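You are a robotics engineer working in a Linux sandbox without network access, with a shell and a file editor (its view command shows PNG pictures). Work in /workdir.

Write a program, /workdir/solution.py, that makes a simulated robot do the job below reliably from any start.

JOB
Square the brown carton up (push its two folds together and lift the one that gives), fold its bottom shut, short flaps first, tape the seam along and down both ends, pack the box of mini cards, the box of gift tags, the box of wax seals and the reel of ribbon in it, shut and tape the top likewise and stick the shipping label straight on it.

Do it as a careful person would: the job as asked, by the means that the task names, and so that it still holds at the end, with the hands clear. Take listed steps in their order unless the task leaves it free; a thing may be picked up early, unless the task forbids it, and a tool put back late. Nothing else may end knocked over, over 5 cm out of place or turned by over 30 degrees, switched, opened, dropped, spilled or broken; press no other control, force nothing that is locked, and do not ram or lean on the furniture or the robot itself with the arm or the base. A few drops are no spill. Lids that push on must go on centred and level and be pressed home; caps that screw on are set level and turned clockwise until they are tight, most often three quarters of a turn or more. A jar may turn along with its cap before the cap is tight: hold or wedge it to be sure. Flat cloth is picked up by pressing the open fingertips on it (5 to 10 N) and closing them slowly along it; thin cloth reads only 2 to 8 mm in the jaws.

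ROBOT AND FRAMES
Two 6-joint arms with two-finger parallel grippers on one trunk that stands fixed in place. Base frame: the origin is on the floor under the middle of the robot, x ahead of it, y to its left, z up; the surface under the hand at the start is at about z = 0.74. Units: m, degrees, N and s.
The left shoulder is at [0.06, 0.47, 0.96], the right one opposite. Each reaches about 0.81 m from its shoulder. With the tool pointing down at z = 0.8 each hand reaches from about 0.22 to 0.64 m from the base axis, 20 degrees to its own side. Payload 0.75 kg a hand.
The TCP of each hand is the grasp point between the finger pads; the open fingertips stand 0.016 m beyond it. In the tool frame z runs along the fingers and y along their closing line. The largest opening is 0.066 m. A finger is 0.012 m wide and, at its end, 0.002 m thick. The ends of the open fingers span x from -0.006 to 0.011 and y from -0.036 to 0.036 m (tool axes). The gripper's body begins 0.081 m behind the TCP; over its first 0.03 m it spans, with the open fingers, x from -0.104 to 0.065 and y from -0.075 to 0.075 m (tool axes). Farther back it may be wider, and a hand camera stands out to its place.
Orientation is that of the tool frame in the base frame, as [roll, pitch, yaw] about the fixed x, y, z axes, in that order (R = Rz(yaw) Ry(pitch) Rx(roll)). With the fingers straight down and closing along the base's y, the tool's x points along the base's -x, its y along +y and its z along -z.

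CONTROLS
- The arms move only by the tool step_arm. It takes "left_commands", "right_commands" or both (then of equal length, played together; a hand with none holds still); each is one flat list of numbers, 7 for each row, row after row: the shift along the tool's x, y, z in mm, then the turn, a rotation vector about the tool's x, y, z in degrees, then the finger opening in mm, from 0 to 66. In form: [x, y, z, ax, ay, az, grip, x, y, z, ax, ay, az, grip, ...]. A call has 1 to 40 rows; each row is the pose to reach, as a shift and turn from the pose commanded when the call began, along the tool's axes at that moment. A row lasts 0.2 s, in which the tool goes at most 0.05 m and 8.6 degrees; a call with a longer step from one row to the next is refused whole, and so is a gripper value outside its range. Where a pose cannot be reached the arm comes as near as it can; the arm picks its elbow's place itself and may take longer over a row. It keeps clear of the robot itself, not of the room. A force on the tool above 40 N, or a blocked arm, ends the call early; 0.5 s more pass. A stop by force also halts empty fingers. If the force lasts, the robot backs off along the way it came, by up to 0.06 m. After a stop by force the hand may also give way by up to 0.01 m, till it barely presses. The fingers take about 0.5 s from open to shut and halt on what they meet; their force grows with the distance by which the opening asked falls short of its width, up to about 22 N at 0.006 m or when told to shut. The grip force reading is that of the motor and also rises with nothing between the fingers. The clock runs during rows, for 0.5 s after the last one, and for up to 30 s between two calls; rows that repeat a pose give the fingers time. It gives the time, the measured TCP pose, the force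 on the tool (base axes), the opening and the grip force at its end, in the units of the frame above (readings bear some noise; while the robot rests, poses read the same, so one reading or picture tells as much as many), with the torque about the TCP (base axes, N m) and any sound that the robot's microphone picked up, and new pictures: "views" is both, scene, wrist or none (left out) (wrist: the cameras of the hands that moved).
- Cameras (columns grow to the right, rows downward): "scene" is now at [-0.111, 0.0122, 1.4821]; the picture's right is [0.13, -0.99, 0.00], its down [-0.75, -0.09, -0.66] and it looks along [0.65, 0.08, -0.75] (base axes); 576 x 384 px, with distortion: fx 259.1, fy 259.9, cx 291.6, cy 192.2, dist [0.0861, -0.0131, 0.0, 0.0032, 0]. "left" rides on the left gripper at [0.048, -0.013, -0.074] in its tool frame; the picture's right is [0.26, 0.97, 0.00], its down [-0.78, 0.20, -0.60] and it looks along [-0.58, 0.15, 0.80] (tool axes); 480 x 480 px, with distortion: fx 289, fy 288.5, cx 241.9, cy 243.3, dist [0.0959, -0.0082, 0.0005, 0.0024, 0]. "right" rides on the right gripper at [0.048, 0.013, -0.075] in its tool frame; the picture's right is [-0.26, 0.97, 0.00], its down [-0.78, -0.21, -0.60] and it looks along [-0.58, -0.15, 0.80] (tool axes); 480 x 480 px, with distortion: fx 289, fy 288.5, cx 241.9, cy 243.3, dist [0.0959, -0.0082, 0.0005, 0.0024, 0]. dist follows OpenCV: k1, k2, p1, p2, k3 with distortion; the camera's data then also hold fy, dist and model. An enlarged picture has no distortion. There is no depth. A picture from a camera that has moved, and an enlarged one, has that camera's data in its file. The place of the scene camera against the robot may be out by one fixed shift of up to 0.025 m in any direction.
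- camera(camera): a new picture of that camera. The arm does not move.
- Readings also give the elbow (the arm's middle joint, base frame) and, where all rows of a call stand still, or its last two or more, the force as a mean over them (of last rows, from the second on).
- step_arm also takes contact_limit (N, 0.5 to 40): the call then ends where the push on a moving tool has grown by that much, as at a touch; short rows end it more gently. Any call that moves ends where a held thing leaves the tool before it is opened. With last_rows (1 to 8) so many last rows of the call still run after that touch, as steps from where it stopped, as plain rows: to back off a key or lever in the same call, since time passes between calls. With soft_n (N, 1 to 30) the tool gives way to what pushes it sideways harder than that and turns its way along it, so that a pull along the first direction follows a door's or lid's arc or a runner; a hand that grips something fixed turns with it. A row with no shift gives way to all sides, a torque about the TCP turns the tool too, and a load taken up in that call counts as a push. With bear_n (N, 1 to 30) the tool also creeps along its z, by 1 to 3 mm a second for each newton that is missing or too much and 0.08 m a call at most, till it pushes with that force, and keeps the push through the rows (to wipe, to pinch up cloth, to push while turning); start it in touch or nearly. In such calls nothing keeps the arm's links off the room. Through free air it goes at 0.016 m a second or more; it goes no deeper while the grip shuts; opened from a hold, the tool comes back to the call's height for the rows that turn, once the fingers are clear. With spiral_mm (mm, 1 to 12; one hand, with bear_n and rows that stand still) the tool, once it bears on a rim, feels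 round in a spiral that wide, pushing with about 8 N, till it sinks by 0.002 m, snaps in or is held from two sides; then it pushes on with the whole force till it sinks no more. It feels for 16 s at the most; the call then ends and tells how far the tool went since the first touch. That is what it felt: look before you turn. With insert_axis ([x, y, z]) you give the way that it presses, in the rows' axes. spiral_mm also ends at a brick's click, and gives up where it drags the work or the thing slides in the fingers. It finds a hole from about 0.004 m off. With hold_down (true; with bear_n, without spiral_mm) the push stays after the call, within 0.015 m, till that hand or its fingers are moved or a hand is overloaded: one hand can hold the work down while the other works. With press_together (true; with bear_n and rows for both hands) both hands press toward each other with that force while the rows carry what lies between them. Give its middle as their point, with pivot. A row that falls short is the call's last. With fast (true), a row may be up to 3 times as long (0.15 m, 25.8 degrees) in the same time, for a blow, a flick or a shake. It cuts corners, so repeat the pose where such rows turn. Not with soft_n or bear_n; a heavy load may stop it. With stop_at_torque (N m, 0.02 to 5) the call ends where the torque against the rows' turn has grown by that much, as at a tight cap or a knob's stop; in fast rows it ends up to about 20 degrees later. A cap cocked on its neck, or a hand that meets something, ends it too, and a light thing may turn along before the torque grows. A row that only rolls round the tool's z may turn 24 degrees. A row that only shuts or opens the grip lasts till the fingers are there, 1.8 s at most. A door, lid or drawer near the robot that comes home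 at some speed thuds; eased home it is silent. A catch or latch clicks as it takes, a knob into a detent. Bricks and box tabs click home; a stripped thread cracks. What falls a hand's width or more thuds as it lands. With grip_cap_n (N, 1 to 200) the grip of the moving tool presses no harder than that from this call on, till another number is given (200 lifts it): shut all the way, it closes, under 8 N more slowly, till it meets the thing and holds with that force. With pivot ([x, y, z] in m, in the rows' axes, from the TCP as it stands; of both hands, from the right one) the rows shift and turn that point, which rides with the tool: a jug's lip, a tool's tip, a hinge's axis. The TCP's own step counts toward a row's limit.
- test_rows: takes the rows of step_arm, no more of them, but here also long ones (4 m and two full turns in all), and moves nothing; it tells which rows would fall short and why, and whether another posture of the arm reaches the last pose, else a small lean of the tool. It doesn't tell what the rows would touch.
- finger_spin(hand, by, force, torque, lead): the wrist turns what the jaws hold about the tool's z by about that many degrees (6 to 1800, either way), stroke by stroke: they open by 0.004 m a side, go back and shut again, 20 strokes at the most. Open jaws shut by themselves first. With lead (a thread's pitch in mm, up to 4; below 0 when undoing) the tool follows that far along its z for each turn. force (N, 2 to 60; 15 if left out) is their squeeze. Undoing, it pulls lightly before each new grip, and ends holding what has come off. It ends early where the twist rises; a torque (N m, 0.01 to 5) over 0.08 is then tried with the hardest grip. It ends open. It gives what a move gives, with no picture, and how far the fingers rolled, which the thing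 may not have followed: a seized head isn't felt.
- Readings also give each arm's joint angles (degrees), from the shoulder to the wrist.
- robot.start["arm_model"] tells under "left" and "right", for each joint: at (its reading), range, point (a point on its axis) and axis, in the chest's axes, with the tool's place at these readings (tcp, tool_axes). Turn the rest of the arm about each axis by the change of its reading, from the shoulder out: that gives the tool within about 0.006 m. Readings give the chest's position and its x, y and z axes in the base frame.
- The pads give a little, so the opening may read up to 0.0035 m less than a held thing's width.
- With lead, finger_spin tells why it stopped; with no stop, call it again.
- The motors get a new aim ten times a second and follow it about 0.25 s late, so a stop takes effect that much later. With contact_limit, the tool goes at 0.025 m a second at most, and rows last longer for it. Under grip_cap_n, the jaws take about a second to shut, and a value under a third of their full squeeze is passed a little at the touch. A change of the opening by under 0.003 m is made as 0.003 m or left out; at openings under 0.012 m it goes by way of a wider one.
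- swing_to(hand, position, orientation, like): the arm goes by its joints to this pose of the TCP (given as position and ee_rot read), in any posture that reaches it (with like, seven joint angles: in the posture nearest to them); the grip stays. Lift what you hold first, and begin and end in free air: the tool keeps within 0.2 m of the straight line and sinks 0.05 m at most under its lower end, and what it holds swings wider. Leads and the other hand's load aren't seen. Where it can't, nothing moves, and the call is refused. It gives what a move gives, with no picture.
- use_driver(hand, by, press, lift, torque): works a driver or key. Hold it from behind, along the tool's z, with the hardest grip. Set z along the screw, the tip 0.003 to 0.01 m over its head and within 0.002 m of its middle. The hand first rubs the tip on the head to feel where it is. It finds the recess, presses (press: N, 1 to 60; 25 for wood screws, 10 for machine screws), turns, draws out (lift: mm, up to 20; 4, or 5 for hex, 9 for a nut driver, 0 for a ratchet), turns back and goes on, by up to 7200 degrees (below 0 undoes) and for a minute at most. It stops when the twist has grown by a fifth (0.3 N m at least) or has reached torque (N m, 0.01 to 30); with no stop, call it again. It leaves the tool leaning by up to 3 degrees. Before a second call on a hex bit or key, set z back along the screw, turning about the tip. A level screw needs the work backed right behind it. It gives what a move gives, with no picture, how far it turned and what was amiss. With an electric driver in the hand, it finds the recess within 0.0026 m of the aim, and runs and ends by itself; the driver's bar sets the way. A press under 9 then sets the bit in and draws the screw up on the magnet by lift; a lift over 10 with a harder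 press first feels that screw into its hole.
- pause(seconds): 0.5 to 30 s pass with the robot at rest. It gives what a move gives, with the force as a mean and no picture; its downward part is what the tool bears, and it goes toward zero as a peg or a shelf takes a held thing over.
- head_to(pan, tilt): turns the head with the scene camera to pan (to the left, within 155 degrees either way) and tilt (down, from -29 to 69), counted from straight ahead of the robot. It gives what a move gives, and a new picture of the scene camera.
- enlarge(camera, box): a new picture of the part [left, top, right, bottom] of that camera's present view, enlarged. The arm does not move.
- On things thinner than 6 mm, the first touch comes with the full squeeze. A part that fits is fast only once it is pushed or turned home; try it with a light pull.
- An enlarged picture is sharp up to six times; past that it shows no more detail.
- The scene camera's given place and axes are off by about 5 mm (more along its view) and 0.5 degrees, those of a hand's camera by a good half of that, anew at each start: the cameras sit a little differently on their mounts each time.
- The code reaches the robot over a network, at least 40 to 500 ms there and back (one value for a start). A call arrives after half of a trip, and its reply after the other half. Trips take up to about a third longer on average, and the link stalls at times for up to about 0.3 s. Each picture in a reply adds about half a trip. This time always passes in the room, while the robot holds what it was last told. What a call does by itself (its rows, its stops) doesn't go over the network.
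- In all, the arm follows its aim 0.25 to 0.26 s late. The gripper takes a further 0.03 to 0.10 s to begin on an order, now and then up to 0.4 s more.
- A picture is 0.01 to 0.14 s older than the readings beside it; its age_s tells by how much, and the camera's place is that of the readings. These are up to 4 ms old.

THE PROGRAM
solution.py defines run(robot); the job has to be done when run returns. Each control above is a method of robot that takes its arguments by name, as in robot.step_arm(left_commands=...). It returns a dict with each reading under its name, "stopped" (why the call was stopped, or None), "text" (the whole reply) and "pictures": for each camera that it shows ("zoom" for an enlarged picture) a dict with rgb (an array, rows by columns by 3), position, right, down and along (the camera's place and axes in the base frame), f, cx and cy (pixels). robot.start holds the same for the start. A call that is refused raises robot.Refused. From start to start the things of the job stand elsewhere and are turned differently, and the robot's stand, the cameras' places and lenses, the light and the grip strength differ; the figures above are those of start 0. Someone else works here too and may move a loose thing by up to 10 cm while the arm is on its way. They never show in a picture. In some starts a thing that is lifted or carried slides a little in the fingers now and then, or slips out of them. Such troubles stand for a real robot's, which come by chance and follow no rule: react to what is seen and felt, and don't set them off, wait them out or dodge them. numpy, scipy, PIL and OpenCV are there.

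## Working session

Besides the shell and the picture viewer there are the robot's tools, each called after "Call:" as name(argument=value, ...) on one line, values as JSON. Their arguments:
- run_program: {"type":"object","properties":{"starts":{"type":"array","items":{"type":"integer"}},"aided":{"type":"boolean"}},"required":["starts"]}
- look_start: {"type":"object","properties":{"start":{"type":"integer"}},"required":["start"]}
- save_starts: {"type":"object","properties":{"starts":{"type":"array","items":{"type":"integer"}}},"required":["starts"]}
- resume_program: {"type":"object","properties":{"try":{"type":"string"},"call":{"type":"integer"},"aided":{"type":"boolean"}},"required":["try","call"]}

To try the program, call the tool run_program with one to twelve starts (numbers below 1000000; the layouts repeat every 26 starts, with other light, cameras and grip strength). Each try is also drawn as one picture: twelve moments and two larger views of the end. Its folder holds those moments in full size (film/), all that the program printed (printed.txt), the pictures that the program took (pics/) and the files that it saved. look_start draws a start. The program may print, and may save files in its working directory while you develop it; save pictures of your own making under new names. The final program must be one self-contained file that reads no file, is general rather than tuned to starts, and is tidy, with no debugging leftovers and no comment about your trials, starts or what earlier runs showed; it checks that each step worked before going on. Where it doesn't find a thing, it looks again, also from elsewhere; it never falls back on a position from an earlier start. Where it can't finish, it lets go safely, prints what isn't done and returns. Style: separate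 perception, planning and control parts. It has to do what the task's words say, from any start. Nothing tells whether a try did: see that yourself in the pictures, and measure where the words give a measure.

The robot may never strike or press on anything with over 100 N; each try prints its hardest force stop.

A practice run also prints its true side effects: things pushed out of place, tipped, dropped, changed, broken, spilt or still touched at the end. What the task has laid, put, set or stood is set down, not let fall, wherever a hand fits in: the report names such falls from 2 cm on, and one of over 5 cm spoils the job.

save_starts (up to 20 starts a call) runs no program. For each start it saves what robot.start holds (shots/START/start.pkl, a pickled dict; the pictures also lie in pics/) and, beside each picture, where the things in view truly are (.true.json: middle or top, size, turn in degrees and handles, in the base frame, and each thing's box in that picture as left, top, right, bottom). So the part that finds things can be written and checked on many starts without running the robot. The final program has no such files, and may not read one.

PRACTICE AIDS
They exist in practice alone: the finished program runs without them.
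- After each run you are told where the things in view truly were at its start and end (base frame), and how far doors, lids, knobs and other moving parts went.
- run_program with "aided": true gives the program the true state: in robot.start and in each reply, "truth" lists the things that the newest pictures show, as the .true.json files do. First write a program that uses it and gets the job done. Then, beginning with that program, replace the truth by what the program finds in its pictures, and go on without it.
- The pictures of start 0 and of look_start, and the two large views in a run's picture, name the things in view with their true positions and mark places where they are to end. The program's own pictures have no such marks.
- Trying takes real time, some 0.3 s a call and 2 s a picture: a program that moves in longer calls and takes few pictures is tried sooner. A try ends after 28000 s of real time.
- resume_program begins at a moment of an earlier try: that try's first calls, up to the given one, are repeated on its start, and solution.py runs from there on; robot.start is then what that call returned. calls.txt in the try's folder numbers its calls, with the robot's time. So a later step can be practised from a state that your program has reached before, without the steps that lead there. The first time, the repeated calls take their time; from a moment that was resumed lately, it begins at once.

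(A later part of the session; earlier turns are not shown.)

```bash
cd /workdir; cat dev/plan.py
```

```text
HAND_CAMERA = {s: Pose(vec(0.048, 0.013 * SIGN[s], -0.074), tool_axes(vec(-0.58, -0.15 * SIGN[s], 0.8), x=vec(-0.26 * SIGN[s], 0.97, 0)))
               for s in SIDES}


def parked(side):
    return Pose(vec(0.25, -0.42 * SIGN[side], 1.1), pointing(90, 15 * SIGN[side]))


def toward(side, point):
    """The azimuth from an arm's shoulder to a point."""
    return bearing(point - SHOULDER[side])


def camera_on(side, point, R, distance):
    """The hand's pose, turned as R, from which its camera looks at a point."""
    return Pose(point - R @ (HAND_CAMERA[side] @ (distance * Z)), R)


def calibration_poses(side, middle, count=8):
    """Poses that look at the flat carton with the wrist's joints as different as can be."""
    options = []
    distance = np.clip(norm(middle - SHOULDER[side]) - 0.38, 0.33, 0.44)
    for pitch, turn, roll in itertools.product((30, 50, 70, 90, 108), range(-60, 61, 20), range(-150, 151, 30)):
        pose = camera_on(side, middle, pointing(pitch, toward(side, middle) + turn, roll), distance)
        q = solve(side, pose)
        if (pose.R @ HAND_CAMERA[side].R)[2, 2] < -0.64 and pose.p[2] > 0.92 and pose.p[0] > 0.25 and abs(q[3]) < 100 \
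                and q[4] > 15 and slack(side, pose) > 20:
            options.append((q[3:] * (1, 2, 0.6), pose))
    chosen = options[:1]
    while len(chosen) < min(count, len(options)):
        chosen.append(max(options, key=lambda o: min(norm(o[0] - c[0]) for c in chosen)))
    return [pose for _, pose in sorted(chosen, key=lambda c: c[0][2])]


SITE, PACKING_SITE = vec(0.355, -0.04, -51.0), vec(0.352, 0.0, -50.0)
WIDEST, FACE = 136.5, 0.126


def stop_pose(front, back, lift, pitch):
    """The left fingertips, by their lower edge, at the near fold of the lying carton; front is the frame of its front wall."""
    R = pointing(pitch, yaw_of(front))
    return tip_at(front @ vec(-LONG / 2 - 0.012 - back, 0, lift) - TIP_HALF * R[:, 0], R)


def fold_pose(front, rise, push, lift=0.0):
    """The right fingertips, by their upper edge, on the far fold of the flat carton, which is raised about its near fold."""
    R = pointing(66, yaw_of(front) + 180)
    edge = -LONG / 2 * X + rot(Y, -rise) @ vec(LONG + SHORT + 0.002 - push, 0, 0.008 + lift)
    return tip_at(front @ edge + TIP_HALF * R[:, 0], R)


def lift_pose(front, angle, radius=FACE):
    """The right fingertips, by their upper edge, on the wall that rises, or pressing its fold toward its foot."""
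    R = pointing(66, yaw_of(front) + 180)
    return tip_at(front @ vec(LONG / 2 + radius * cos(angle), 0, CARD + radius * sin(angle)) + TIP_HALF * R[:, 0], R)


def radius_of(front, hand):
    """How far the upper edge of the right fingertips is from the foot of the wall that rises."""
    return norm((front.inv() @ (hand @ (TIP - TIP_HALF * X)) - vec(LONG / 2, 0, CARD))[::2])


def flap_pinch(carton, back, bend):
    """The left hand on the back bottom flap, which it bends outward."""
    hinge = carton @ Pose(vec(-0.015, -SHORT / 2 - CARD / 2, -DEEP / 2), rot(X, -bend))
    R = tool_axes(vec(sin(32), 0, cos(32)), x=Z)
    return hinge @ Pose(-0.057 * Z - back * R[:, 2], R)


def standing_up(start, site):
    """The carton's poses from lying to hanging upside down a little above the site."""
    end = Pose(vec(*site[:2], TABLE + DEEP / 2 + FLAP), rot(Z, site[2]) @ rot(X, 180))
    poses = []
    for t in np.linspace(0, 1, 11):
        pose = Pose(start.p + t * (end.p - start.p), rot(Z, t * wrap(site[2] - yaw_of(start))) @ start.R @ rot(X, -90 * t))
        pose.p[2] = TABLE + 0.073 * cos(90 * t) + 0.1205 * sin(90 * t) + 0.04 * min(1, 4 * t)
        poses.append(pose)
    return poses


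def short_flap_pose(rim, side, angle, radius=0.052, gap=0.004):
    """A fingertip on the outside of a short flap; rim is the frame of the carton's upper rim, with x along the seam."""
    inward = -SIGN[side] * X
    point = -inward * LONG / 2 + (radius * cos(angle) + gap * sin(angle) - 0.009) * Z + (radius * sin(angle) - gap * cos(angle)) * inward
    return rim @ tip_at(point, pointing(32, 90 + 90 * SIGN[side]))


def pliers_pose(rim, side, up):
    """The open jaws over a short wall and its flap."""
    options = [rim @ tip_at(vec(SIGN[side] * (LONG / 2 - 0.008), -0.012 * way, up - CARD), tool_axes(vec(0, -way * sin(3), -cos(3)), x=way * Y))
               for way in (1, -1)]
    return min(options, key=lambda pose: abs(solve(side, pose)[5]))


LONG_FOLD = {'left': ((0.014, 0.052), (0.034, 0.046), (0.044, 0.036), (0.048, 0.02), (0.048, 0.0)),
             'right': ((0.012, 0.052), (0.03, 0.046), (0.039, 0.034), (0.04, 0.016), (0.038, -0.002))}


def long_flap_pose(rim, side, inward, up, along=0.0):
    """A fingertip on the outside of a long flap, so far inward of and above its hinge."""
    pitch, turn = (35, 25) if side == 'left' else (35, 0)
    return rim @ tip_at(vec(along, -SIGN[side] * (SHORT / 2 - inward), up), pointing(pitch, SIGN[side] * 90 + turn))


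def gun_pose(rim, along, up, lean=3.0, across=0.0, turn=0.0, cant=0.0, bend=0.0):
    """The tape gun with its roller's axle at this place over the seam, and its handle leaning ahead.

    With bend it is turned further about its handle, which presses the roller ahead."""
    x = -(cos(lean) * Z + sin(lean) * X)
    R = rot(Z, turn) @ rot(X, cant) @ np.column_stack([x, np.cross(Y, x), Y])
    return rim @ Pose(vec(along, across, up + CARD) - R @ ROLLER, R) @ Pose(np.zeros(3)).turned(Z, -bend, HANDLE)


def far_wall_view(rim):
    return camera_on('right', rim @ vec(LONG / 2 + CARD, 0, -0.04), pointing(58, yaw_of(rim) + 150), 0.2)


def hold_pose(rim, along, across, up, turn=-62):
    """The left fingertips on the shut long flaps."""
    return rim @ tip_at(vec(along, across, up + CARD + 0.005), pointing(33, turn))


PINCH = 0.01 * Z


def gun_lifted(gun, rise, pitch, held=vec(-0.076, HANDLE[1], -0.005)):
    """The hand on a point of the lying gun's handle, when that is raised about the gun's nose by so many degrees."""
    raised = Pose(np.zeros(3)).turned(Y, rise, vec(ROLLER[0], HANDLE[1], -0.025))
    return gun @ Pose(raised @ held, pointing(pitch, 0)) @ Pose(-PINCH)


def gun_shown(pitch):
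    """The hand that shows the hanging gun to the scene camera."""
    return Pose(vec(0.42, -0.32, 1.14), pointing(pitch, 55))


AXLE = 0.012 * Z


def turning_over(start, site):
    """The carton's poses from standing upside down to standing upright on the site, turned about a line through its short walls."""
    aside = vec(0.375, -0.01, -82)
    steps = [(start, 0, 0.1085), (start, 0, 0.135), (aside, 0, 0.14)] \
        + [(aside, angle, np.interp(angle, (0, 40, 100, 180), (0.14, 0.155, 0.145, 0.095))) for angle in range(10, 181, 10)] \
        + [(site, 180, 0.09), (site, 180, 0.064)]
    return [Pose(vec(*place[:2], TABLE + height), rot(Z, place[2]) @ rot(X, 180 - angle)) @ Pose(-AXLE) for place, angle, height in steps]


def turning_pose(carton, side, gap):
    """The left fingertip as a pivot on one short wall, or both right fingertips on the other, turning with the carton."""
    point = carton @ (AXLE + SIGN[side] * (LONG / 2 + CARD + gap) * X)
    if side == 'left':
        R = pointing(44, yaw_of(carton) - 36)
        return tip_at(point + TIP_HALF * R[:, 0], R)
    lean = 40 * carton.R[2, 2]
    return tip_at(point + TIP_HALF * abs(sin(lean)) * carton.R[:, 0], carton.R @ tool_axes(vec(-cos(lean), 0, -sin(lean)), x=-Z))


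def spread_pose(rim, side, long, angle, gap=0.005, radius=0.05):
    """A fingertip on the inside of a short or long flap that leans outward by angle."""
    out = SIGN[side] * (-Y if long else X)
    point = out * (SHORT if long else LONG) / 2 + rot(np.cross(Z, out), angle) @ (radius * Z - gap * out)
    pitch, turn = {'left': ((68, 0), (62, -20)), 'right': ((68, 180), (62, 90))}[side][long]
    return rim @ tip_at(point, pointing(pitch, turn))


def block(pose, length, width, height):
    """An obstacle that stands on the table under a pose."""
    return level(*pose.p[:2], TABLE, yaw_of(pose)), vec(length / 2, width / 2, height)


DECK = block(Pose(np.zeros(3)), 0.4, 2, 0.095)


def good_block(name, top):
    return block(top, *GOODS[name][0] * ((0.9, 0.9, 1) if name == REEL else 1))


def tool_blocks(gun, label):
    """The tape gun and the label's feeder."""
    return [block(gun @ Pose(HANDLE), 0.134, 0.024, 0.046), block(gun @ Pose(0.067 * X), 0.174, 0.125, 0.058),
            block(label @ Pose(0.021 * X), 0.142, 0.12, 0.076)]


def open_carton_blocks(rim):
    return [block(rim, LONG + 0.09, SHORT, 0.165), block(rim, LONG, SHORT + 0.13, 0.15)]


def outline(pose, half):
    """Points round the foot of a block."""
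    t, one = np.linspace(-1, 1, 13), np.ones(13)
    return pose @ (np.column_stack([np.r_[t, t, one, -one], np.r_[one, -one, t, t], np.zeros(52)]) * half)


def gaps(points, blocks):
    """The distance from each point to the nearest block."""
    return np.min([norm(np.maximum(np.abs(pose.inv() @ points) - half, 0)) for pose, half in blocks], 0)


def clearance(pose, blocks):
    """How far an open hand is from the blocks, taking its fingers, rail and cameras as balls."""
    balls = np.array([(0.0025 - 0.007 * t, s * (0.034 + 0.012 * t), 0.013 - 0.09 * t, 0.003 + 0.015 * t)
                      for t in np.linspace(0, 1, 8) for s in (1, -1)] + [(0.004, y, -0.095, 0.022) for y in np.linspace(-0.058, 0.058, 5)]
                     + [(-0.087, 0, -0.115, 0.026), (0.052, 0, -0.08, 0.018)])
    return (gaps(pose @ balls[:, :3], blocks) - balls[:, 3]).min()


def comfort(side, *poses):
    """Slack, in which a straight wrist counts as a limit too."""
    return min(slack(side, *poses), min(solve(side, pose)[4] for pose in poses) - 3)


def backed(pose, distance):
    return pose @ Pose(-distance * Z)


def raised(side, pose, height=0.97):
    """The pose high above this one, drawn toward the shoulder as far as reach asks."""
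    pose = pose.shifted((height - pose.p[2]) * Z)
    reach = reach_of(side, pose)
    return pose.shifted(min(np.sqrt(0.58 ** 2 - reach[2] ** 2) - norm(reach[:2]), 0) * heading(bearing(reach)))


def grasp(turn, lean, cant=0):
    """The hand on a good, in the frame of the middle of the good's top."""
    return level(0, 0, -0.018, turn) @ tip_at(0.01 * sin(lean) * X, pointing(90 - lean, 0) @ rot(X, cant))


def grasps(name, top, blocks, leans):
    """The hands and holds that can take a good, the easiest first."""
    options = []
    for side, turn, lean, cant in itertools.product(SIDES, range(0, 360, 30 if name == REEL else 180), leans, (0, -9, 9)):
        pose = top @ grasp(turn, lean, cant)
        spare = STRETCH - max(norm(reach_of(side, backed(pose, back))) for back in (0, 0.07))
        room = min(clearance(backed(pose, back), blocks) for back in (0, 0.04)) if spare > 0.012 else 0
        if room > 0.005:
            cost = abs(lean - 2) / 10 + abs(cant) / 4 + 3 * ramp(spare, 0.04, 0.012) + 3 * ramp(room, 0.02, 0.005)
            options.append((cost + abs(solve(side, pose)[5]) / 200, side, (turn, lean, cant)))
    return ((side, hold) for _, side, hold in sorted(options) if at_ease(side, top @ grasp(*hold)))


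def at_ease(side, pose):
    return comfort(side, backed(pose, 0.07), pose) > 12


PACKING = dict(zip(GOODS, (  # place along and across the seam, height of what it lies on, the hand's lean along the seam and its most tilt
    (-0.024, 0, 0.006, 0, 2), (0.0395, 0, 0.005, 10, 2), (-0.002, 0.032, 0.039, 5, 20), (-0.002, -0.033, 0.039, 5, 20))))


def packing_leans(name):
    return range(-10, PACKING[name][4] + 14, 6)


def packing_pose(rim, name, side, lean):
    """The hand that sets a good, which it holds with this lean, down in the carton."""
    along, across, floor, slant, tilt = PACKING[name]
    size, options = GOODS[name][0], []
    for way in [np.sign(across)] if across else (1, -1):
        hand = Pose(np.zeros(3), rot(Y, -slant) @ pointing(90 - np.clip(lean - 5, 2, tilt), 90 * way))
        good = hand @ grasp(0, lean).inv()
        corners = good @ (np.array(list(itertools.product((-0.5, 0.5), (-0.5, 0.5), (-1, 0)))) * size)
        middle = corners.mean(0)
        options.append(rim @ hand.shifted(vec(along - middle[0], across - middle[1], floor - DEEP - CARD - corners[:, 2].min())))
    return max(options, key=lambda pose: slack(side, pose))


def packing_grasp(name, top, blocks, rim=level(*PACKING_SITE[:2], 0, PACKING_SITE[2])):
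    """The hand and hold for a good that also suit the carton's inside, or None."""
    return next(grasps(name, top, blocks + open_carton_blocks(rim), packing_leans(name)), None)


def pressing(side, points):
    """The shut fingertips along these points, as steep as reach allows; or None."""
    for pitch in range(77, 34, -3):
        R = pointing(pitch, toward(side, points[0]))
        way = [tip_at(point - TIP_HALF * R[:, 0], R) for point in points]
        if max(norm(reach_of(side, pose)) for pose in way) < 0.575:
            return way
    return None


class Errand:
    """Plans how a good gets out of a room and to a place from which it can be packed."""

    def __init__(self, name, top, blocks, room, bare):
        self.name, self.top, self.blocks, self.room, self.bare = name, top, blocks, room, bare
        self.holds = list(grasps(name, top, blocks, range(2, 45, 6)))

    def foot(self, top):
        return outline(*good_block(self.name, top))

    def outside(self, top):
        return gaps(self.foot(top), self.room).min() > 0.018

    def packable(self, top):
        return self.outside(top) and packing_grasp(self.name, top, [b for b in self.blocks if b[1][2] > 0.02]) is not None

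    def graspable(self, top):
        return not self.holds and next(grasps(self.name, top, self.blocks, range(2, 27, 6)), None) is not None

    def carry(self, wanted):
        """A hand, its hold and its pose for setting the good down on a wanted place; or None."""
        spots = []
        for x, y, turn in itertools.product(np.arange(0.25, 0.61, 0.015), np.arange(-0.3, 0.5, 0.015), range(-90, 90, 30)) if self.holds else ():
            spot = level(x, y, self.top.p[2], turn)
            if self.bare(self.foot(spot)).min() > 0.008 and self.outside(spot):
                near = gaps(self.foot(spot), self.blocks).min()
                spots += [(0.5 * ramp(near, 0.035, 0.012) + norm(spot.p[:2] - (0.28, 0.42)), spot)] * int(near > 0.012)
        for _, spot in sorted(spots, key=lambda spot: spot[0])[:400]:
            ends = [(side, hold, spot.turned(Z, turn) @ grasp(*hold)) for side, hold in self.holds[:24] for turn in (0, 180)]
            end = next(((side, hold, pose) for side, hold, pose in ends if norm(reach_of(side, pose)) < 0.58 and abs(solve(side, pose)[5]) < 110
                        and clearance(pose, self.blocks) > 0.005 and at_ease(side, pose)), None)
            if end and wanted(spot):
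                return end
        return None

    def drag(self, wanted):
        """A hand and its way for dragging the good by its top to a wanted place; or None."""
        for length, azimuth, side in itertools.product((0.04, 0.07, 0.1, 0.14, 0.19), range(0, 360, 15), SIDES):
            tops = [self.top.shifted(d * heading(azimuth)) for d in np.linspace(0, length, 6)]
            way = pressing(side, [top.p for top in tops]) if cos(azimuth - toward(side, self.top.p)) < 0.3 else None
            if way and min(gaps(self.foot(top), self.blocks).min() for top in tops[1:]) > 0.005 and tops[-1].p[0] < 0.63 \
                    and self.bare(tops[-1].p[None]) + (length < 0.1) > 0.02 and min(clearance(pose, self.blocks) for pose in way) > -0.01 \
                    and wanted(tops[-1]) and wanted(tops[-2]):
                return side, way
        return None

    def plan(self):
        """The kind of the next move and its particulars, or None."""
        ways = [('carry', self.packable), ('drag', self.packable), ('drag', self.graspable)]
        if not self.outside(self.top):
            ways += [('carry', self.outside), ('drag', self.outside)]
        return next(((kind, move) for kind, wanted in ways for move in [getattr(self, kind)(wanted)] if move), None)


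def front_of(place):
    """The frame of the flat carton's front wall."""
    return level(place[0], place[1], TABLE, place[2]) @ Pose(-SHORT / 2 * X)


def flat_block(place):
    return block(front_of(place) @ Pose(SHORT / 2 * X), LONG + SHORT + 0.005, DEEP + 2 * FLAP + 0.005, 0.012)


def working_room(way):
    """What has to be clear of goods to slide the flat carton along a way, square it at its end, and turn it over on the site."""
    front = front_of(way[-1])
    return [flat_block(place) for place in way] + [block(front @ Pose(-0.125 * X), 0.06, 0.25, 0.1),
                                                   block(front @ Pose(-0.14 * X), 0.08, 0.11, 0.1), block(front @ Pose(vec(-0.18, -0.01, 0)), 0.16, 0.06, 0.1),
                                                   block(level(0.375, -0.01, 0, 0), 0.26, 0.24, 0.1)]


def plan_squaring(place, goods, tools):
    """The way of the flat carton to a place that suits squaring, and the goods that have to go first."""
    best, span, options = vec(0.415, -0.06, -88), vec(0.04, 0.08, 20), []
    feet = {name: outline(*good_block(name, top)) for name, top in goods.items()}
    for end in [place] + [best + span * step for step in itertools.product((-1, 0, 1), np.linspace(-1, 1, 7), np.linspace(-1, 1, 5))]:
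        front, stay = front_of(end), end is place
        margin, off = 0.003 if stay else 0.012, (end - best) / span
        hands = {'left': [stop_pose(front, 0, 0, 73)], 'right': [fold_pose(front, 0, -0.015), lift_pose(front, 140)]}
        if np.abs(off).max() > 1.25 or clearance(hands['right'][0], tools) < margin or min(slack(s, *hands[s]) for s in SIDES) < 12:
            continue
        move = vec(*(end - place)[:2], wrap(end[2] - place[2]))
        for bulge in [vec(0, 0, 0)] if stay else itertools.product((0, 0.04), (0, 0.04, 0.08), [0]):
            way = [end] if stay else [place + t * move + sin(180 * t) * vec(*bulge) for t in np.linspace(0, 1, 9)]
            edges = np.concatenate([outline(*flat_block(step)) for step in way[2:] or way])
            tight = ramp(min(gaps(edges, tools).min(), edges[:, 0].min() - 0.19), margin, -0.01)
            room = working_room(way)
            moved = [name for name, foot in feet.items() if gaps(foot, room).min() < margin]
            effort = 0.0 if stay else 0.4 + 2 * norm(move[:2]) + abs(move[2]) / 200 + 3 * norm(bulge)
            options.append((effort + 20 * tight + sum(0.6 + 3 * ramp(goods[name].p[1], 0.1, 0) for name in moved) + 0.15 * off @ off, way, moved))
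    if not options:
        raise Trouble('there is no room to square the carton')
    return min(options, key=lambda option: option[0])[1:]


def plan_slide(way):
    """The ways of both hands, pressing on the flat carton, for as much of its way as one stroke can do."""
    way = [place for place in way if abs(place[2] - way[0][2]) < 55]
    middle = (way[0][2] + way[-1][2]) / 2
    return {s: pressing(s, [vec(*place[:2], TABLE + 0.0115) - SIGN[s] * 0.1 * heading(90 + place[2] - middle) for place in way]) for s in SIDES}


def label_pinch(label, along, up):
    """The right hand, with one finger over the other, at the label on its feeder."""
    return label @ tip_at(vec(along, 0, up), pointing(22, 0, 90))


LABEL_PLACE = -0.034


def label_pose(rim, along, up):
    """The right hand that lays the label on the nearer long flap."""
    return rim @ tip_at(vec(along, LABEL_PLACE, up + CARD), pointing(25, 180, 90))


def dab_pose(rim, along, up):
    """The left fingertips on the label."""
    return rim @ tip_at(vec(along, LABEL_PLACE, up + CARD + 0.003), pointing(60, -10))
```

```bash
cd /workdir; sed -n 292,312p dev/job.py; cat dev/dbg.py; cat exp/w.py dev/mk.sh dev/lg.sh dev/mm.py; cat dev/base.py
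```

```text
            rig.jaws(side, opening)
        rig.go({side: pliers_pose(world.rim, side, 0.1)}, speed=0.1)
        rig.park(side)
        world.see_standing(*(np.where(np.arange(4) == flap, angle, world.flaps) for angle in (92, 60)))
        if world.flaps[flap] < 82:
            raise Trouble('a short flap does not stay down')

    def fold_long_flaps(self):
        """Pushes both long flaps down, and leaves the left hand holding them across the seam."""
        rig, world = self.rig, self.world
        rim, start = world.rim, min(world.flaps[0], world.flaps[2], 0)
        out = 0.06 * sin(start) - 0.02
        for s in SIDES:
            rig.swing(s, long_flap_pose(rim, s, out - 0.03, 0.14), *(long_flap_pose(rim, s, *step) for step in LONG_FOLD[s]))
        rig.go({s: long_flap_pose(rim, s, out, 0.052 * cos(start)) for s in SIDES}, grip=0)
        rig.settle(*SIDES)
        rig.go({s: [long_flap_pose(rim, s, *step) for step in LONG_FOLD[s]] for s in SIDES}, speed=0.05)
        world.flaps = vec(45, 92, 45, 92)
        world.see_standing((85, 92, 85, 92), spread=8)
        if norm(world.rim.p - rim.p) > 0.005:
            rim = world.rim
import os, json, pickle, builtins, warnings, time, traceback, copyreg, io
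warnings.filterwarnings('ignore')
np.set_printoptions(precision=4,suppress=True,linewidth=200)
def print(*a,**k):
    with open('log.txt','a') as f: builtins.print(*a,file=f)
def truth_of(reply):
    return {t['name']: t for t in (reply.get('truth') or [])}
def f3(v): return np.round(np.asarray(v,float),4).tolist()
def mm(v): return np.round(1000*np.asarray(v,float),1).tolist()
def pack(o):
    if callable(o): return None
    if isinstance(o,dict): return {k:pack(v) for k,v in o.items()}
    if type(o) in (list,tuple): return type(o)(pack(v) for v in o)
    if isinstance(o,View): return {'__c':'View','K':o.K,'dist':o.dist,'pose':pack(o.pose),'shape':o.light.shape}
    if hasattr(o,'__dict__'): return {'__c':type(o).__name__,**pack(o.__dict__)}
    return o.copy() if isinstance(o,np.ndarray) else o
def unpack(o):
    if isinstance(o,dict):
        d={k:unpack(v) for k,v in o.items() if k!='__c'}
        if '__c' not in o: return d
        if o['__c']=='function': return None
        c=globals()[o['__c']]; n=c.__new__(c); n.__dict__.update(d)
        if c is View: n.light=np.zeros(d['shape'],np.float32)
        return n
    return type(o)(unpack(v) for v in o) if type(o) in (list,tuple) else o
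class DRig(Rig):
    """Rig with logging, and with its state saved at each call so that tries can be resumed."""
    def __init__(self, robot):
        super().__init__(robot)
        os.makedirs('pic',exist_ok=True); self.trace=[]; self.n=0; self.truth=truth_of(robot.start); self.states={}; self.fresh=self.truth
    def resume(self,run,call):
        S=pickle.load(open(f'/workdir/runs/{run}/state.pkl','rb')); self.states={k:v for k,v in S.items() if k<=call}
        st=unpack(S[call]); self.n=call; self.truth={**st['truth'],**self.truth}
        self.__dict__.update(st['rig']); self.job.__dict__.update(st['job']); self.job.eyes.__dict__.update(st['eyes'])
    def snap(self):
        J=self.job
        self.states[self.n]=pack(dict(rig={k:getattr(self,k) for k in ('arm','grip','calibration','heard')}|{'last':{k:v for k,v in self.last.items() if k not in('pictures','truth','arm_model')}},truth=self.truth,
            job={k:v for k,v in J.__dict__.items() if k not in('rig','eyes')},eyes={k:v for k,v in J.eyes.__dict__.items() if k!='rig'}))
    def dump(self,say=True):
        self.snap(); pickle.dump(self.states,open('state.pkl','wb')); pickle.dump(self.trace,open('trace.pkl','wb'))
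        if self.trace and say: print('wall',round(self.trace[-1]['wall']-self.trace[0]['wall']),'s, sim',self.last['t'],'calls',self.n)
    def call(self,name,**a):
        self.snap()
        try: r=super().call(name,**a)
        except Refusal as e: self.n+=1; print(f'  #{self.n} {name} REFUSED',str(e)[:150]); raise
        self.n+=1
        self.truth.update(truth_of(r))
        extra=[l for l in r['text'].split('\n') if not l.startswith(('left_','right_','chest','head pan','t:'))]
        extra=[l[:110] for l in extra if l!='taken' and 'joints allow' not in l and not l.startswith(('stops so far','stopped in'))]
        self.trace.append(dict(n=self.n,name=name,args=a,reply={k:v for k,v in r.items() if k!='pictures'},wall=time.time()))
        for c,p in (r.get('pictures') or {}).items():
            cv2.imwrite(f'pic/{self.n:03d}_{c}.png',p['rgb'][...,::-1]); self.trace[-1].setdefault('pics',{})[c]={k:v for k,v in p.items() if k!='rgb'}
        if r.get('truth'): self.fresh=truth_of(r)
        extra=[l for l in extra if 'rip' not in l or 'snap' in l]
        if (extra and name!='enlarge') or r.get('stopped'): print(f'  #{self.n} {name} stopped={str(r.get("stopped"))[:90]} {extra}')
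        return r
    def play(self,tracks,**o):
        for s,t in tracks.items():
            over=max(norm(reach_of(s,P)) for P,_ in t)-STRETCH
            if over>0.002: print(f'  !! #{self.n+1} {s} beyond reach by {over:.3f}')
        return super().play(tracks,**o)
    def show(self,tag='',sides=('left','right')):
        for s in sides:
            m=self.pose(s); c=self.goal(s)
            print(f'#{self.n} {tag} {s[0]} tip={f3(m@TIP)} err={mm(m@TIP-c@TIP)} rerr={np.round(rotvec(m.R@c.R.T),1).tolist()} w={self.width(s)} gf={self.last[s+"_gripper_force"]} q={self.joints(s).round().astype(int).tolist()}')
    def parts(self,tag=''):
        T=self.fresh; c=T.get('brown carton',{})
        print(f'#{self.n}',tag,'carton',c.get('centre'),c.get('yaw'),c.get('tilt'),' '.join(f"{''.join(w[0] for w in k[13:].split()[:2]).replace('bb','Bb').replace('bt','Bt')}={t['now']}" for k,t in sorted(T.items()) if 'now' in t and (t['now']>2 or t['now']<-2)))
    def look(self,P,radius,tag=None):
        v=self.job.eyes.close_up(np.asarray(P,float),radius)
        if tag is not None: self.parts(tag)
        return v
def experiment(fn,resume=None):
    def run(robot):
        g=DRig(robot); g.job=World(g)
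        if resume: g.resume(*resume)
        try: fn(g,g.job)
        except Exception: import sys; print('FAILED',repr(sys.exc_info()[1])[:200],[f'{f.name}:{f.lineno}' for f in traceback.extract_tb(sys.exc_info()[2])][2:]); g.withdraw()
        finally: g.dump()
    return run
def true_carton(g):
    """frame at the body's centre: x left->right wall, y toward the front wall, z toward the top"""
    T=g.fresh; c=T['brown carton']; F=np.array(c['centre'])
    ax=lambda n: unit(T['brown carton '+n]['axis']) if 'brown carton '+n in T else None
    ez=None
    for n,s in (('left wall',-1),('back wall',-1),('right wall',-1)):
        if ax(n) is not None: ez=s*ax(n); break
    ex=None
    for n,s in (('back bottom flap',1),('front bottom flap',-1),('back top flap',-1),('front top flap',1)):
        if ax(n) is not None: ex=s*ax(n); break
    if ex is None: ex=heading(c['yaw'])
    ex=unit(ex-ez*(ex@ez)); ey=np.cross(ez,ex)
    w=[T['brown carton '+n]['now'] for n in ('left wall','right wall') if 'brown carton '+n in T] or [180-T['brown carton back wall']['now']]
    a=np.radians(w[0])
    return Pose(F-0.0715*np.sin(a)*ey+0.07*np.cos(a)*ex,np.column_stack([ex,ey,ez])),w[0]
def where():
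    import sys; return [f'{f.name}:{f.lineno}' for f in traceback.extract_tb(sys.exc_info()[2])][1:4]
def note(J,tag,x,share,more=''):
    g=J.rig
    try:
        C,w=true_carton(g); T=g.fresh; t=f3(T['brown carton']['centre'][:2] if tag=='lying' else C.p[:2])+[round(yaw_of(C),1),w]
        t+=[f"{k.split()[2][0]}{k.split()[3][0]}={v['now']}" for k,v in sorted(T.items()) if 'flap' in k and abs(v['now'])>2]
    except Exception as e: t='no truth'
    print(f'#{g.n}',tag,f3(x[:2]),np.round(x[2:],1).tolist(),round(share,2),more or '','TRUE',*t)

def true_gun(g,guess):
    t=g.fresh['blue tape gun']; c=np.array(t['centre']); h=np.array(t['handles'][0]); tilt=t.get('tilt') or 0
    def f(x):
        R=from_rotvec(x)@guess.R
        return np.concatenate([(R@HANDLE-(h-c))/0.0005,[(np.degrees(np.arccos(np.clip(R[2,2],-1,1)))-tilt)/0.4],x/15])
    return Pose(c,from_rotvec(least_squares(f,np.zeros(3)).x)@guess.R)
def gun_note(g,tag,psi=40):
    T=g.pose('right')
    if 'blue tape gun' not in g.fresh: print(f'#{g.n}',tag,'gun not in view'); return
    G=true_gun(g,T@grip_on_gun(psi).inv()); M=G.inv()@T
    print(f'#{g.n}',tag,'tcp in gun',mm(M.p),'psi',round(np.degrees(np.arctan2(M.R[2,2],M.R[0,2])),1),'y',np.round(M.R[:,1],2).tolist(),'roller',f3(G@ROLLER),'w',g.width('right'))
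    return G
def tape_note(S,tag,s=0.0,radius=0.19):
    J=S.world; g=J.rig; T=g.pose('right'); G0=T@S.grip.inv(); g.look((J.rim.p+G0.p)/2,radius)
    o=f'#{g.n} {tag} kin roller {mm(J.rim.inv()@(G0@ROLLER)-CARD*Z)} w {g.width("right")} F {(J.rim.R.T@g.force("right")).round(0).tolist()}'
    try:
        C,w=true_carton(g); top=level(*C.p[:2],J.rim.p[2]+CARD,yaw_of(C)); o+=f' carton {mm(C.p[:2])} {yaw_of(C):.1f}'
        o+=' '+' '.join(f"{k.split()[2][0]}{k.split()[3][0]}={v['now']}" for k,v in sorted(g.fresh.items()) if 'flap' in k and k.split()[2] in('front','back'))
        G=top.inv()@true_gun(g,G0); o+=f' TRUE roller {mm(G@ROLLER)} beta {np.degrees(np.arcsin(-G.R[0,0])):.1f} side {np.degrees(np.arcsin(G.R[2,2])):.1f} turn {bearing(G.R[:,2])-90+(90-w)*(-1 if J.upright else 1):.1f}'
    except Exception as e: o+=' ?'+str(e)
    print(o)
def peek(g,J,s=0.103):
    P=J.rim@vec(s,0,-0.04); R=pointing(58,yaw_of(J.rim)+150,0)
    g.swing('right',camera_on('right',P,R,0.2)); g.call('pause',seconds=0.5); J.eyes.hand('right'); J.park('right')

def goods_note(J):
    g=J.rig
    print(' in rim:',*[f"{n.split()[-1]} {mm(J.rim.inv()@np.array(t['centre'])+0.103*Z)} yaw {wrap(t['yaw']-yaw_of(J.rim),180):.0f} tilt {t.get('tilt')};" for n,t in g.fresh.items() if n in GOODS])

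def label_note(J,tag=''):
    g=J.rig; g.look(J.rim.p,0.14)
    t=g.fresh.get('shipping label')
    try:
        C,w=true_carton(g); top=level(*C.p[:2],J.rim.p[2]+CARD,yaw_of(C))
        print(f'#{g.n}',tag,'label in top',mm(top.inv()@np.array(t['centre'])),'yaw',round(wrap(t['yaw']+90-yaw_of(C),180),1),'tilt',t['tilt'],t['foot_top_z'])
    except Exception as e: print(f'#{g.n}',tag,'label: no truth')
def whole(g,J,first=None,last=None):
    names='calibrate square short tape turn pack short2 tape2 label'.split(); steps=[(n,s.run) for n,(_,s) in zip(names,stages(J))]
    for name,step in steps[names.index(first) if first else 0:names.index(last)+1 if last else None]:
        print(f'=== {name} from call {g.n} t={g.last["t"]}'); step(); g.dump(False)
run=experiment(whole)
#!/bin/bash
# usage: mk.sh experiment.py
cd /workdir; cat dev/base.py dev/camera.py dev/shapes.py dev/find.py dev/plan.py dev/motion.py dev/eyes.py dev/world.py dev/job.py dev/dbg.py "$@" > solution.py; python3 -m py_compile solution.py; python3 -m pyflakes solution.py 2>/dev/null | grep undefined
exit 0
#!/bin/bash
n=$(ls /workdir/runs | tail -1 | cut -c1-3); [ -n "$1" ] && n=$(printf %03d $1)
for d in /workdir/runs/${n}_start${2:-*}; do echo "== $d"; grep -v '^calibration' $d/log.txt | cut -c1-260; done
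#!/usr/bin/env python3
"""mm.py cols scale run item... : montage of pictures of a run (items: call numbers or globs)"""
import sys,glob,os
sys.path.insert(0,'/workdir/dev')
from PIL import Image, ImageDraw
cols=int(sys.argv[1]); sc=float(sys.argv[2]); run=sys.argv[3]
d=sorted(glob.glob('/workdir/runs/*'))[-1] if run=='-' else sorted(glob.glob(f"/workdir/runs/{int(run.split(chr(58))[0]):03d}_start{(run.split(chr(58))+[chr(42)])[1]}"))[0]
ps=[]
allp=sorted(glob.glob(d+'/pic/*.png'))
for it in sys.argv[4:]:
    if it.isdigit(): ps+=sorted(glob.glob(f'{d}/pic/{int(it):03d}_*.png'))
    elif it[0]=='L': ps+=allp[-int(it[1:]):]
    elif '-' in it and it.replace('-','').isdigit():
        a,b=map(int,it.split('-')); ps+=[p for p in allp if a<=int(os.path.basename(p).split('_')[0])<=b]
    else: ps+=sorted(glob.glob(f'{d}/{it}'))
if not ps: print("no pictures"); sys.exit()
ims=[Image.open(p).convert('RGB') for p in ps]
h=int(384*sc); w=int(576*sc)
if all(i.width==i.height for i in ims): w=h=int(480*sc)
ims=[i.resize((min(w,int(i.width*h/i.height)),min(h,int(i.height*w/i.width))),Image.LANCZOS) for i in ims]
M=Image.new('RGB',(w*cols,h*((len(ims)+cols-1)//cols)))
for k,i in enumerate(ims):
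    M.paste(i,((k%cols)*w,(k//cols)*h)); ImageDraw.Draw(M).text(((k%cols)*w+3,(k//cols)*h+3),os.path.basename(ps[k]),fill=(255,0,0))
M.save('/workdir/out/m.png'); print(d,len(ims),M.size)
import contextlib
import itertools

import numpy as np
import cv2
from scipy.ndimage import map_coordinates
from scipy.optimize import least_squares, minimize
from scipy.spatial.transform import Rotation

X, Y, Z = np.eye(3)
TABLE = 0.74


class Trouble(Exception):
    """A step has not worked."""


class Refusal(Trouble):
    """The robot has turned a call down."""


class Stopped(Trouble):
    """An arm has not got to the end of its move."""


class Slipped(Stopped):
    """What a hand held has left it."""


def vec(*a):
    return np.array(a, float)


def unit(v):
    v = np.asarray(v, float)
    return v / np.linalg.norm(v)


def rot(axis, degrees):
    return from_rotvec(unit(axis) * degrees)


def rotvec(R):
    return np.degrees(Rotation.from_matrix(R).as_rotvec())


def from_rotvec(v):
    return cv2.Rodrigues(np.radians(np.asarray(v, float)))[0]


def cos(degrees):
    return np.cos(np.radians(degrees))


def sin(degrees):
    return np.sin(np.radians(degrees))


def norm(v):
    return np.linalg.norm(v, axis=-1)


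def ramp(x, low, high):
    return np.clip((x - low) / (high - low), 0, 1)


def wrap(a, period=360.0):
    return (a + period / 2) % period - period / 2


def heading(degrees):
    return vec(cos(degrees), sin(degrees), 0)


def bearing(v):
    return np.degrees(np.arctan2(v[1], v[0]))


def tool_axes(z, x=None, y=None):
    """Tool orientation with the fingers along z and x (or y) as near as can be to the given way."""
    z = unit(z)
    if x is not None:
        y = unit(np.cross(z, x))
    else:
        y = unit(y - z * (np.asarray(y) @ z))
    return np.column_stack([np.cross(y, z), y, z])


class Pose:
    def __init__(self, p, R=None):
        self.p = np.array(p, float)
        self.R = np.eye(3) if R is None else np.array(R, float)

    def __matmul__(self, other):
        if isinstance(other, Pose):
            return Pose(self.p + self.R @ other.p, self.R @ other.R)
        return self.p + np.asarray(other, float) @ self.R.T

    def inv(self):
        return Pose(-self.R.T @ self.p, self.R.T)

    def shifted(self, d):
        return Pose(self.p + d, self.R)

    def turned(self, axis, degrees, about=None):
        R = rot(axis, degrees)
        about = self.p if about is None else about
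        return Pose(about + R @ (self.p - about), R @ self.R)

    def toward(self, other, s):
        return Pose(self.p + s * (other.p - self.p), self.R @ from_rotvec(s * rotvec(self.R.T @ other.R)))

    def __repr__(self):
        return 'P(%s z%s x%s)' % (np.round(self.p, 4), np.round(self.R[:, 2], 3), np.round(self.R[:, 0], 3))


def nudge(x):
    """The pose of a small shift (m) and turn (degrees), given as six numbers."""
    return Pose(x[:3], from_rotvec(x[3:]))


def level(x, y, z, yaw):
    return Pose(vec(x, y, z), rot(Z, yaw))


def yaw_of(pose):
    return bearing(pose.R[:, 0])


SIDES = ('left', 'right')
SHOULDER = {'left': vec(0.06, 0.47, 0.9601), 'right': vec(0.06, -0.47, 0.9601)}
SIGN = {'left': -1.0, 'right': 1.0}
UPPER, UPPER_BEND, FORE, HAND, STRETCH = 0.3059, 11.3, 0.30, 0.1997, 0.598
LIMITS = np.array([[-175, 175], [-104, 70], [2, 178], [-175, 175], [-105, 126], [-175, 175]], float)
TIP, TIP_HALF = vec(0.0025, 0, 0.016), 0.0065


def chain(side, q):
    """The elbow, the wrist and the tool's pose for joint angles q (the six that move)."""
    s = SIGN[side]
    R1 = rot(Z, s * q[0])
    elbow = SHOULDER[side] + R1 @ rot(Y, q[1] + UPPER_BEND) @ (UPPER * Z)
    R3 = R1 @ rot(Y, q[1] + q[2])
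    wrist = elbow + R3 @ (FORE * Z)
    R6 = R3 @ rot(Z, s * q[3]) @ rot(Y, q[4]) @ rot(Z, s * q[5])
    return elbow, wrist, Pose(wrist + HAND * R6[:, 2], R6)


def reach_of(side, pose):
    """From the shoulder to the wrist."""
    return pose.p - HAND * pose.R[:, 2] - SHOULDER[side]


def solve(side, pose, like=None):
    """Joint angles for a tool pose, with the wrist bent the way that is nearest to like."""
    s, w = SIGN[side], reach_of(side, pose)
    d = np.clip(norm(w), 0.05, STRETCH)
    lean = np.degrees(np.arctan2(np.hypot(w[0], w[1]), w[2]) - np.arccos((UPPER ** 2 + d * d - FORE ** 2) / (2 * UPPER * d)))
    bend = 180 - np.degrees(np.arccos((UPPER ** 2 + FORE ** 2 - d * d) / (2 * UPPER * FORE)))
    q0, q1, q2 = s * bearing(w), lean - UPPER_BEND, bend + UPPER_BEND
    M = (rot(Z, s * q0) @ rot(Y, q1 + q2)).T @ pose.R
    q3, q5 = s * bearing(M[:2, 2]), s * bearing(vec(-M[2, 0], M[2, 1]))
    q4 = np.degrees(np.arccos(np.clip(M[2, 2], -1, 1)))
    if like is not None and abs(wrap(q3 - like[3])) > 90:
        q3, q4, q5 = wrap(q3 + 180), -q4, wrap(q5 + 180)
    return vec(q0, q1, q2, q3, q4, q5)


def posture(side, poses):
    """The better of the wrist's two ways through these poses: its slack and the first joint angles.

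    Slack is degrees to the nearest joint limit, or as many half millimetres to full stretch."""
    ways = []
    for q in (np.zeros(6), vec(0, 0, 0, 180, 0, 0)):
        path = []
        for pose in poses:
            q = solve(side, pose, q)
            path.append(path[-1] + wrap(q - path[-1]) if path else q)
        ways.append((np.minimum(path - LIMITS[:, 0], LIMITS[:, 1] - path).min(0), path[0]))
    margins, q = max(ways, key=lambda way: min(way[0][3:].min(), 40) - 0.01 * abs(way[1][3]))
    return min(margins.min(), min(2000 * (STRETCH - norm(reach_of(side, pose))) for pose in poses)), q


def slack(side, *poses):
    return posture(side, poses)[0]


def pointing(pitch, azimuth, roll=0.0):
    """Tool orientation with the fingers dipped by pitch toward azimuth; at no roll the hand's camera is underneath."""
    return rot(Z, azimuth) @ rot(Y, 90 + pitch) @ rot(Z, roll)


def tip_at(point, R):
    return Pose(point - R @ TIP, R)
```

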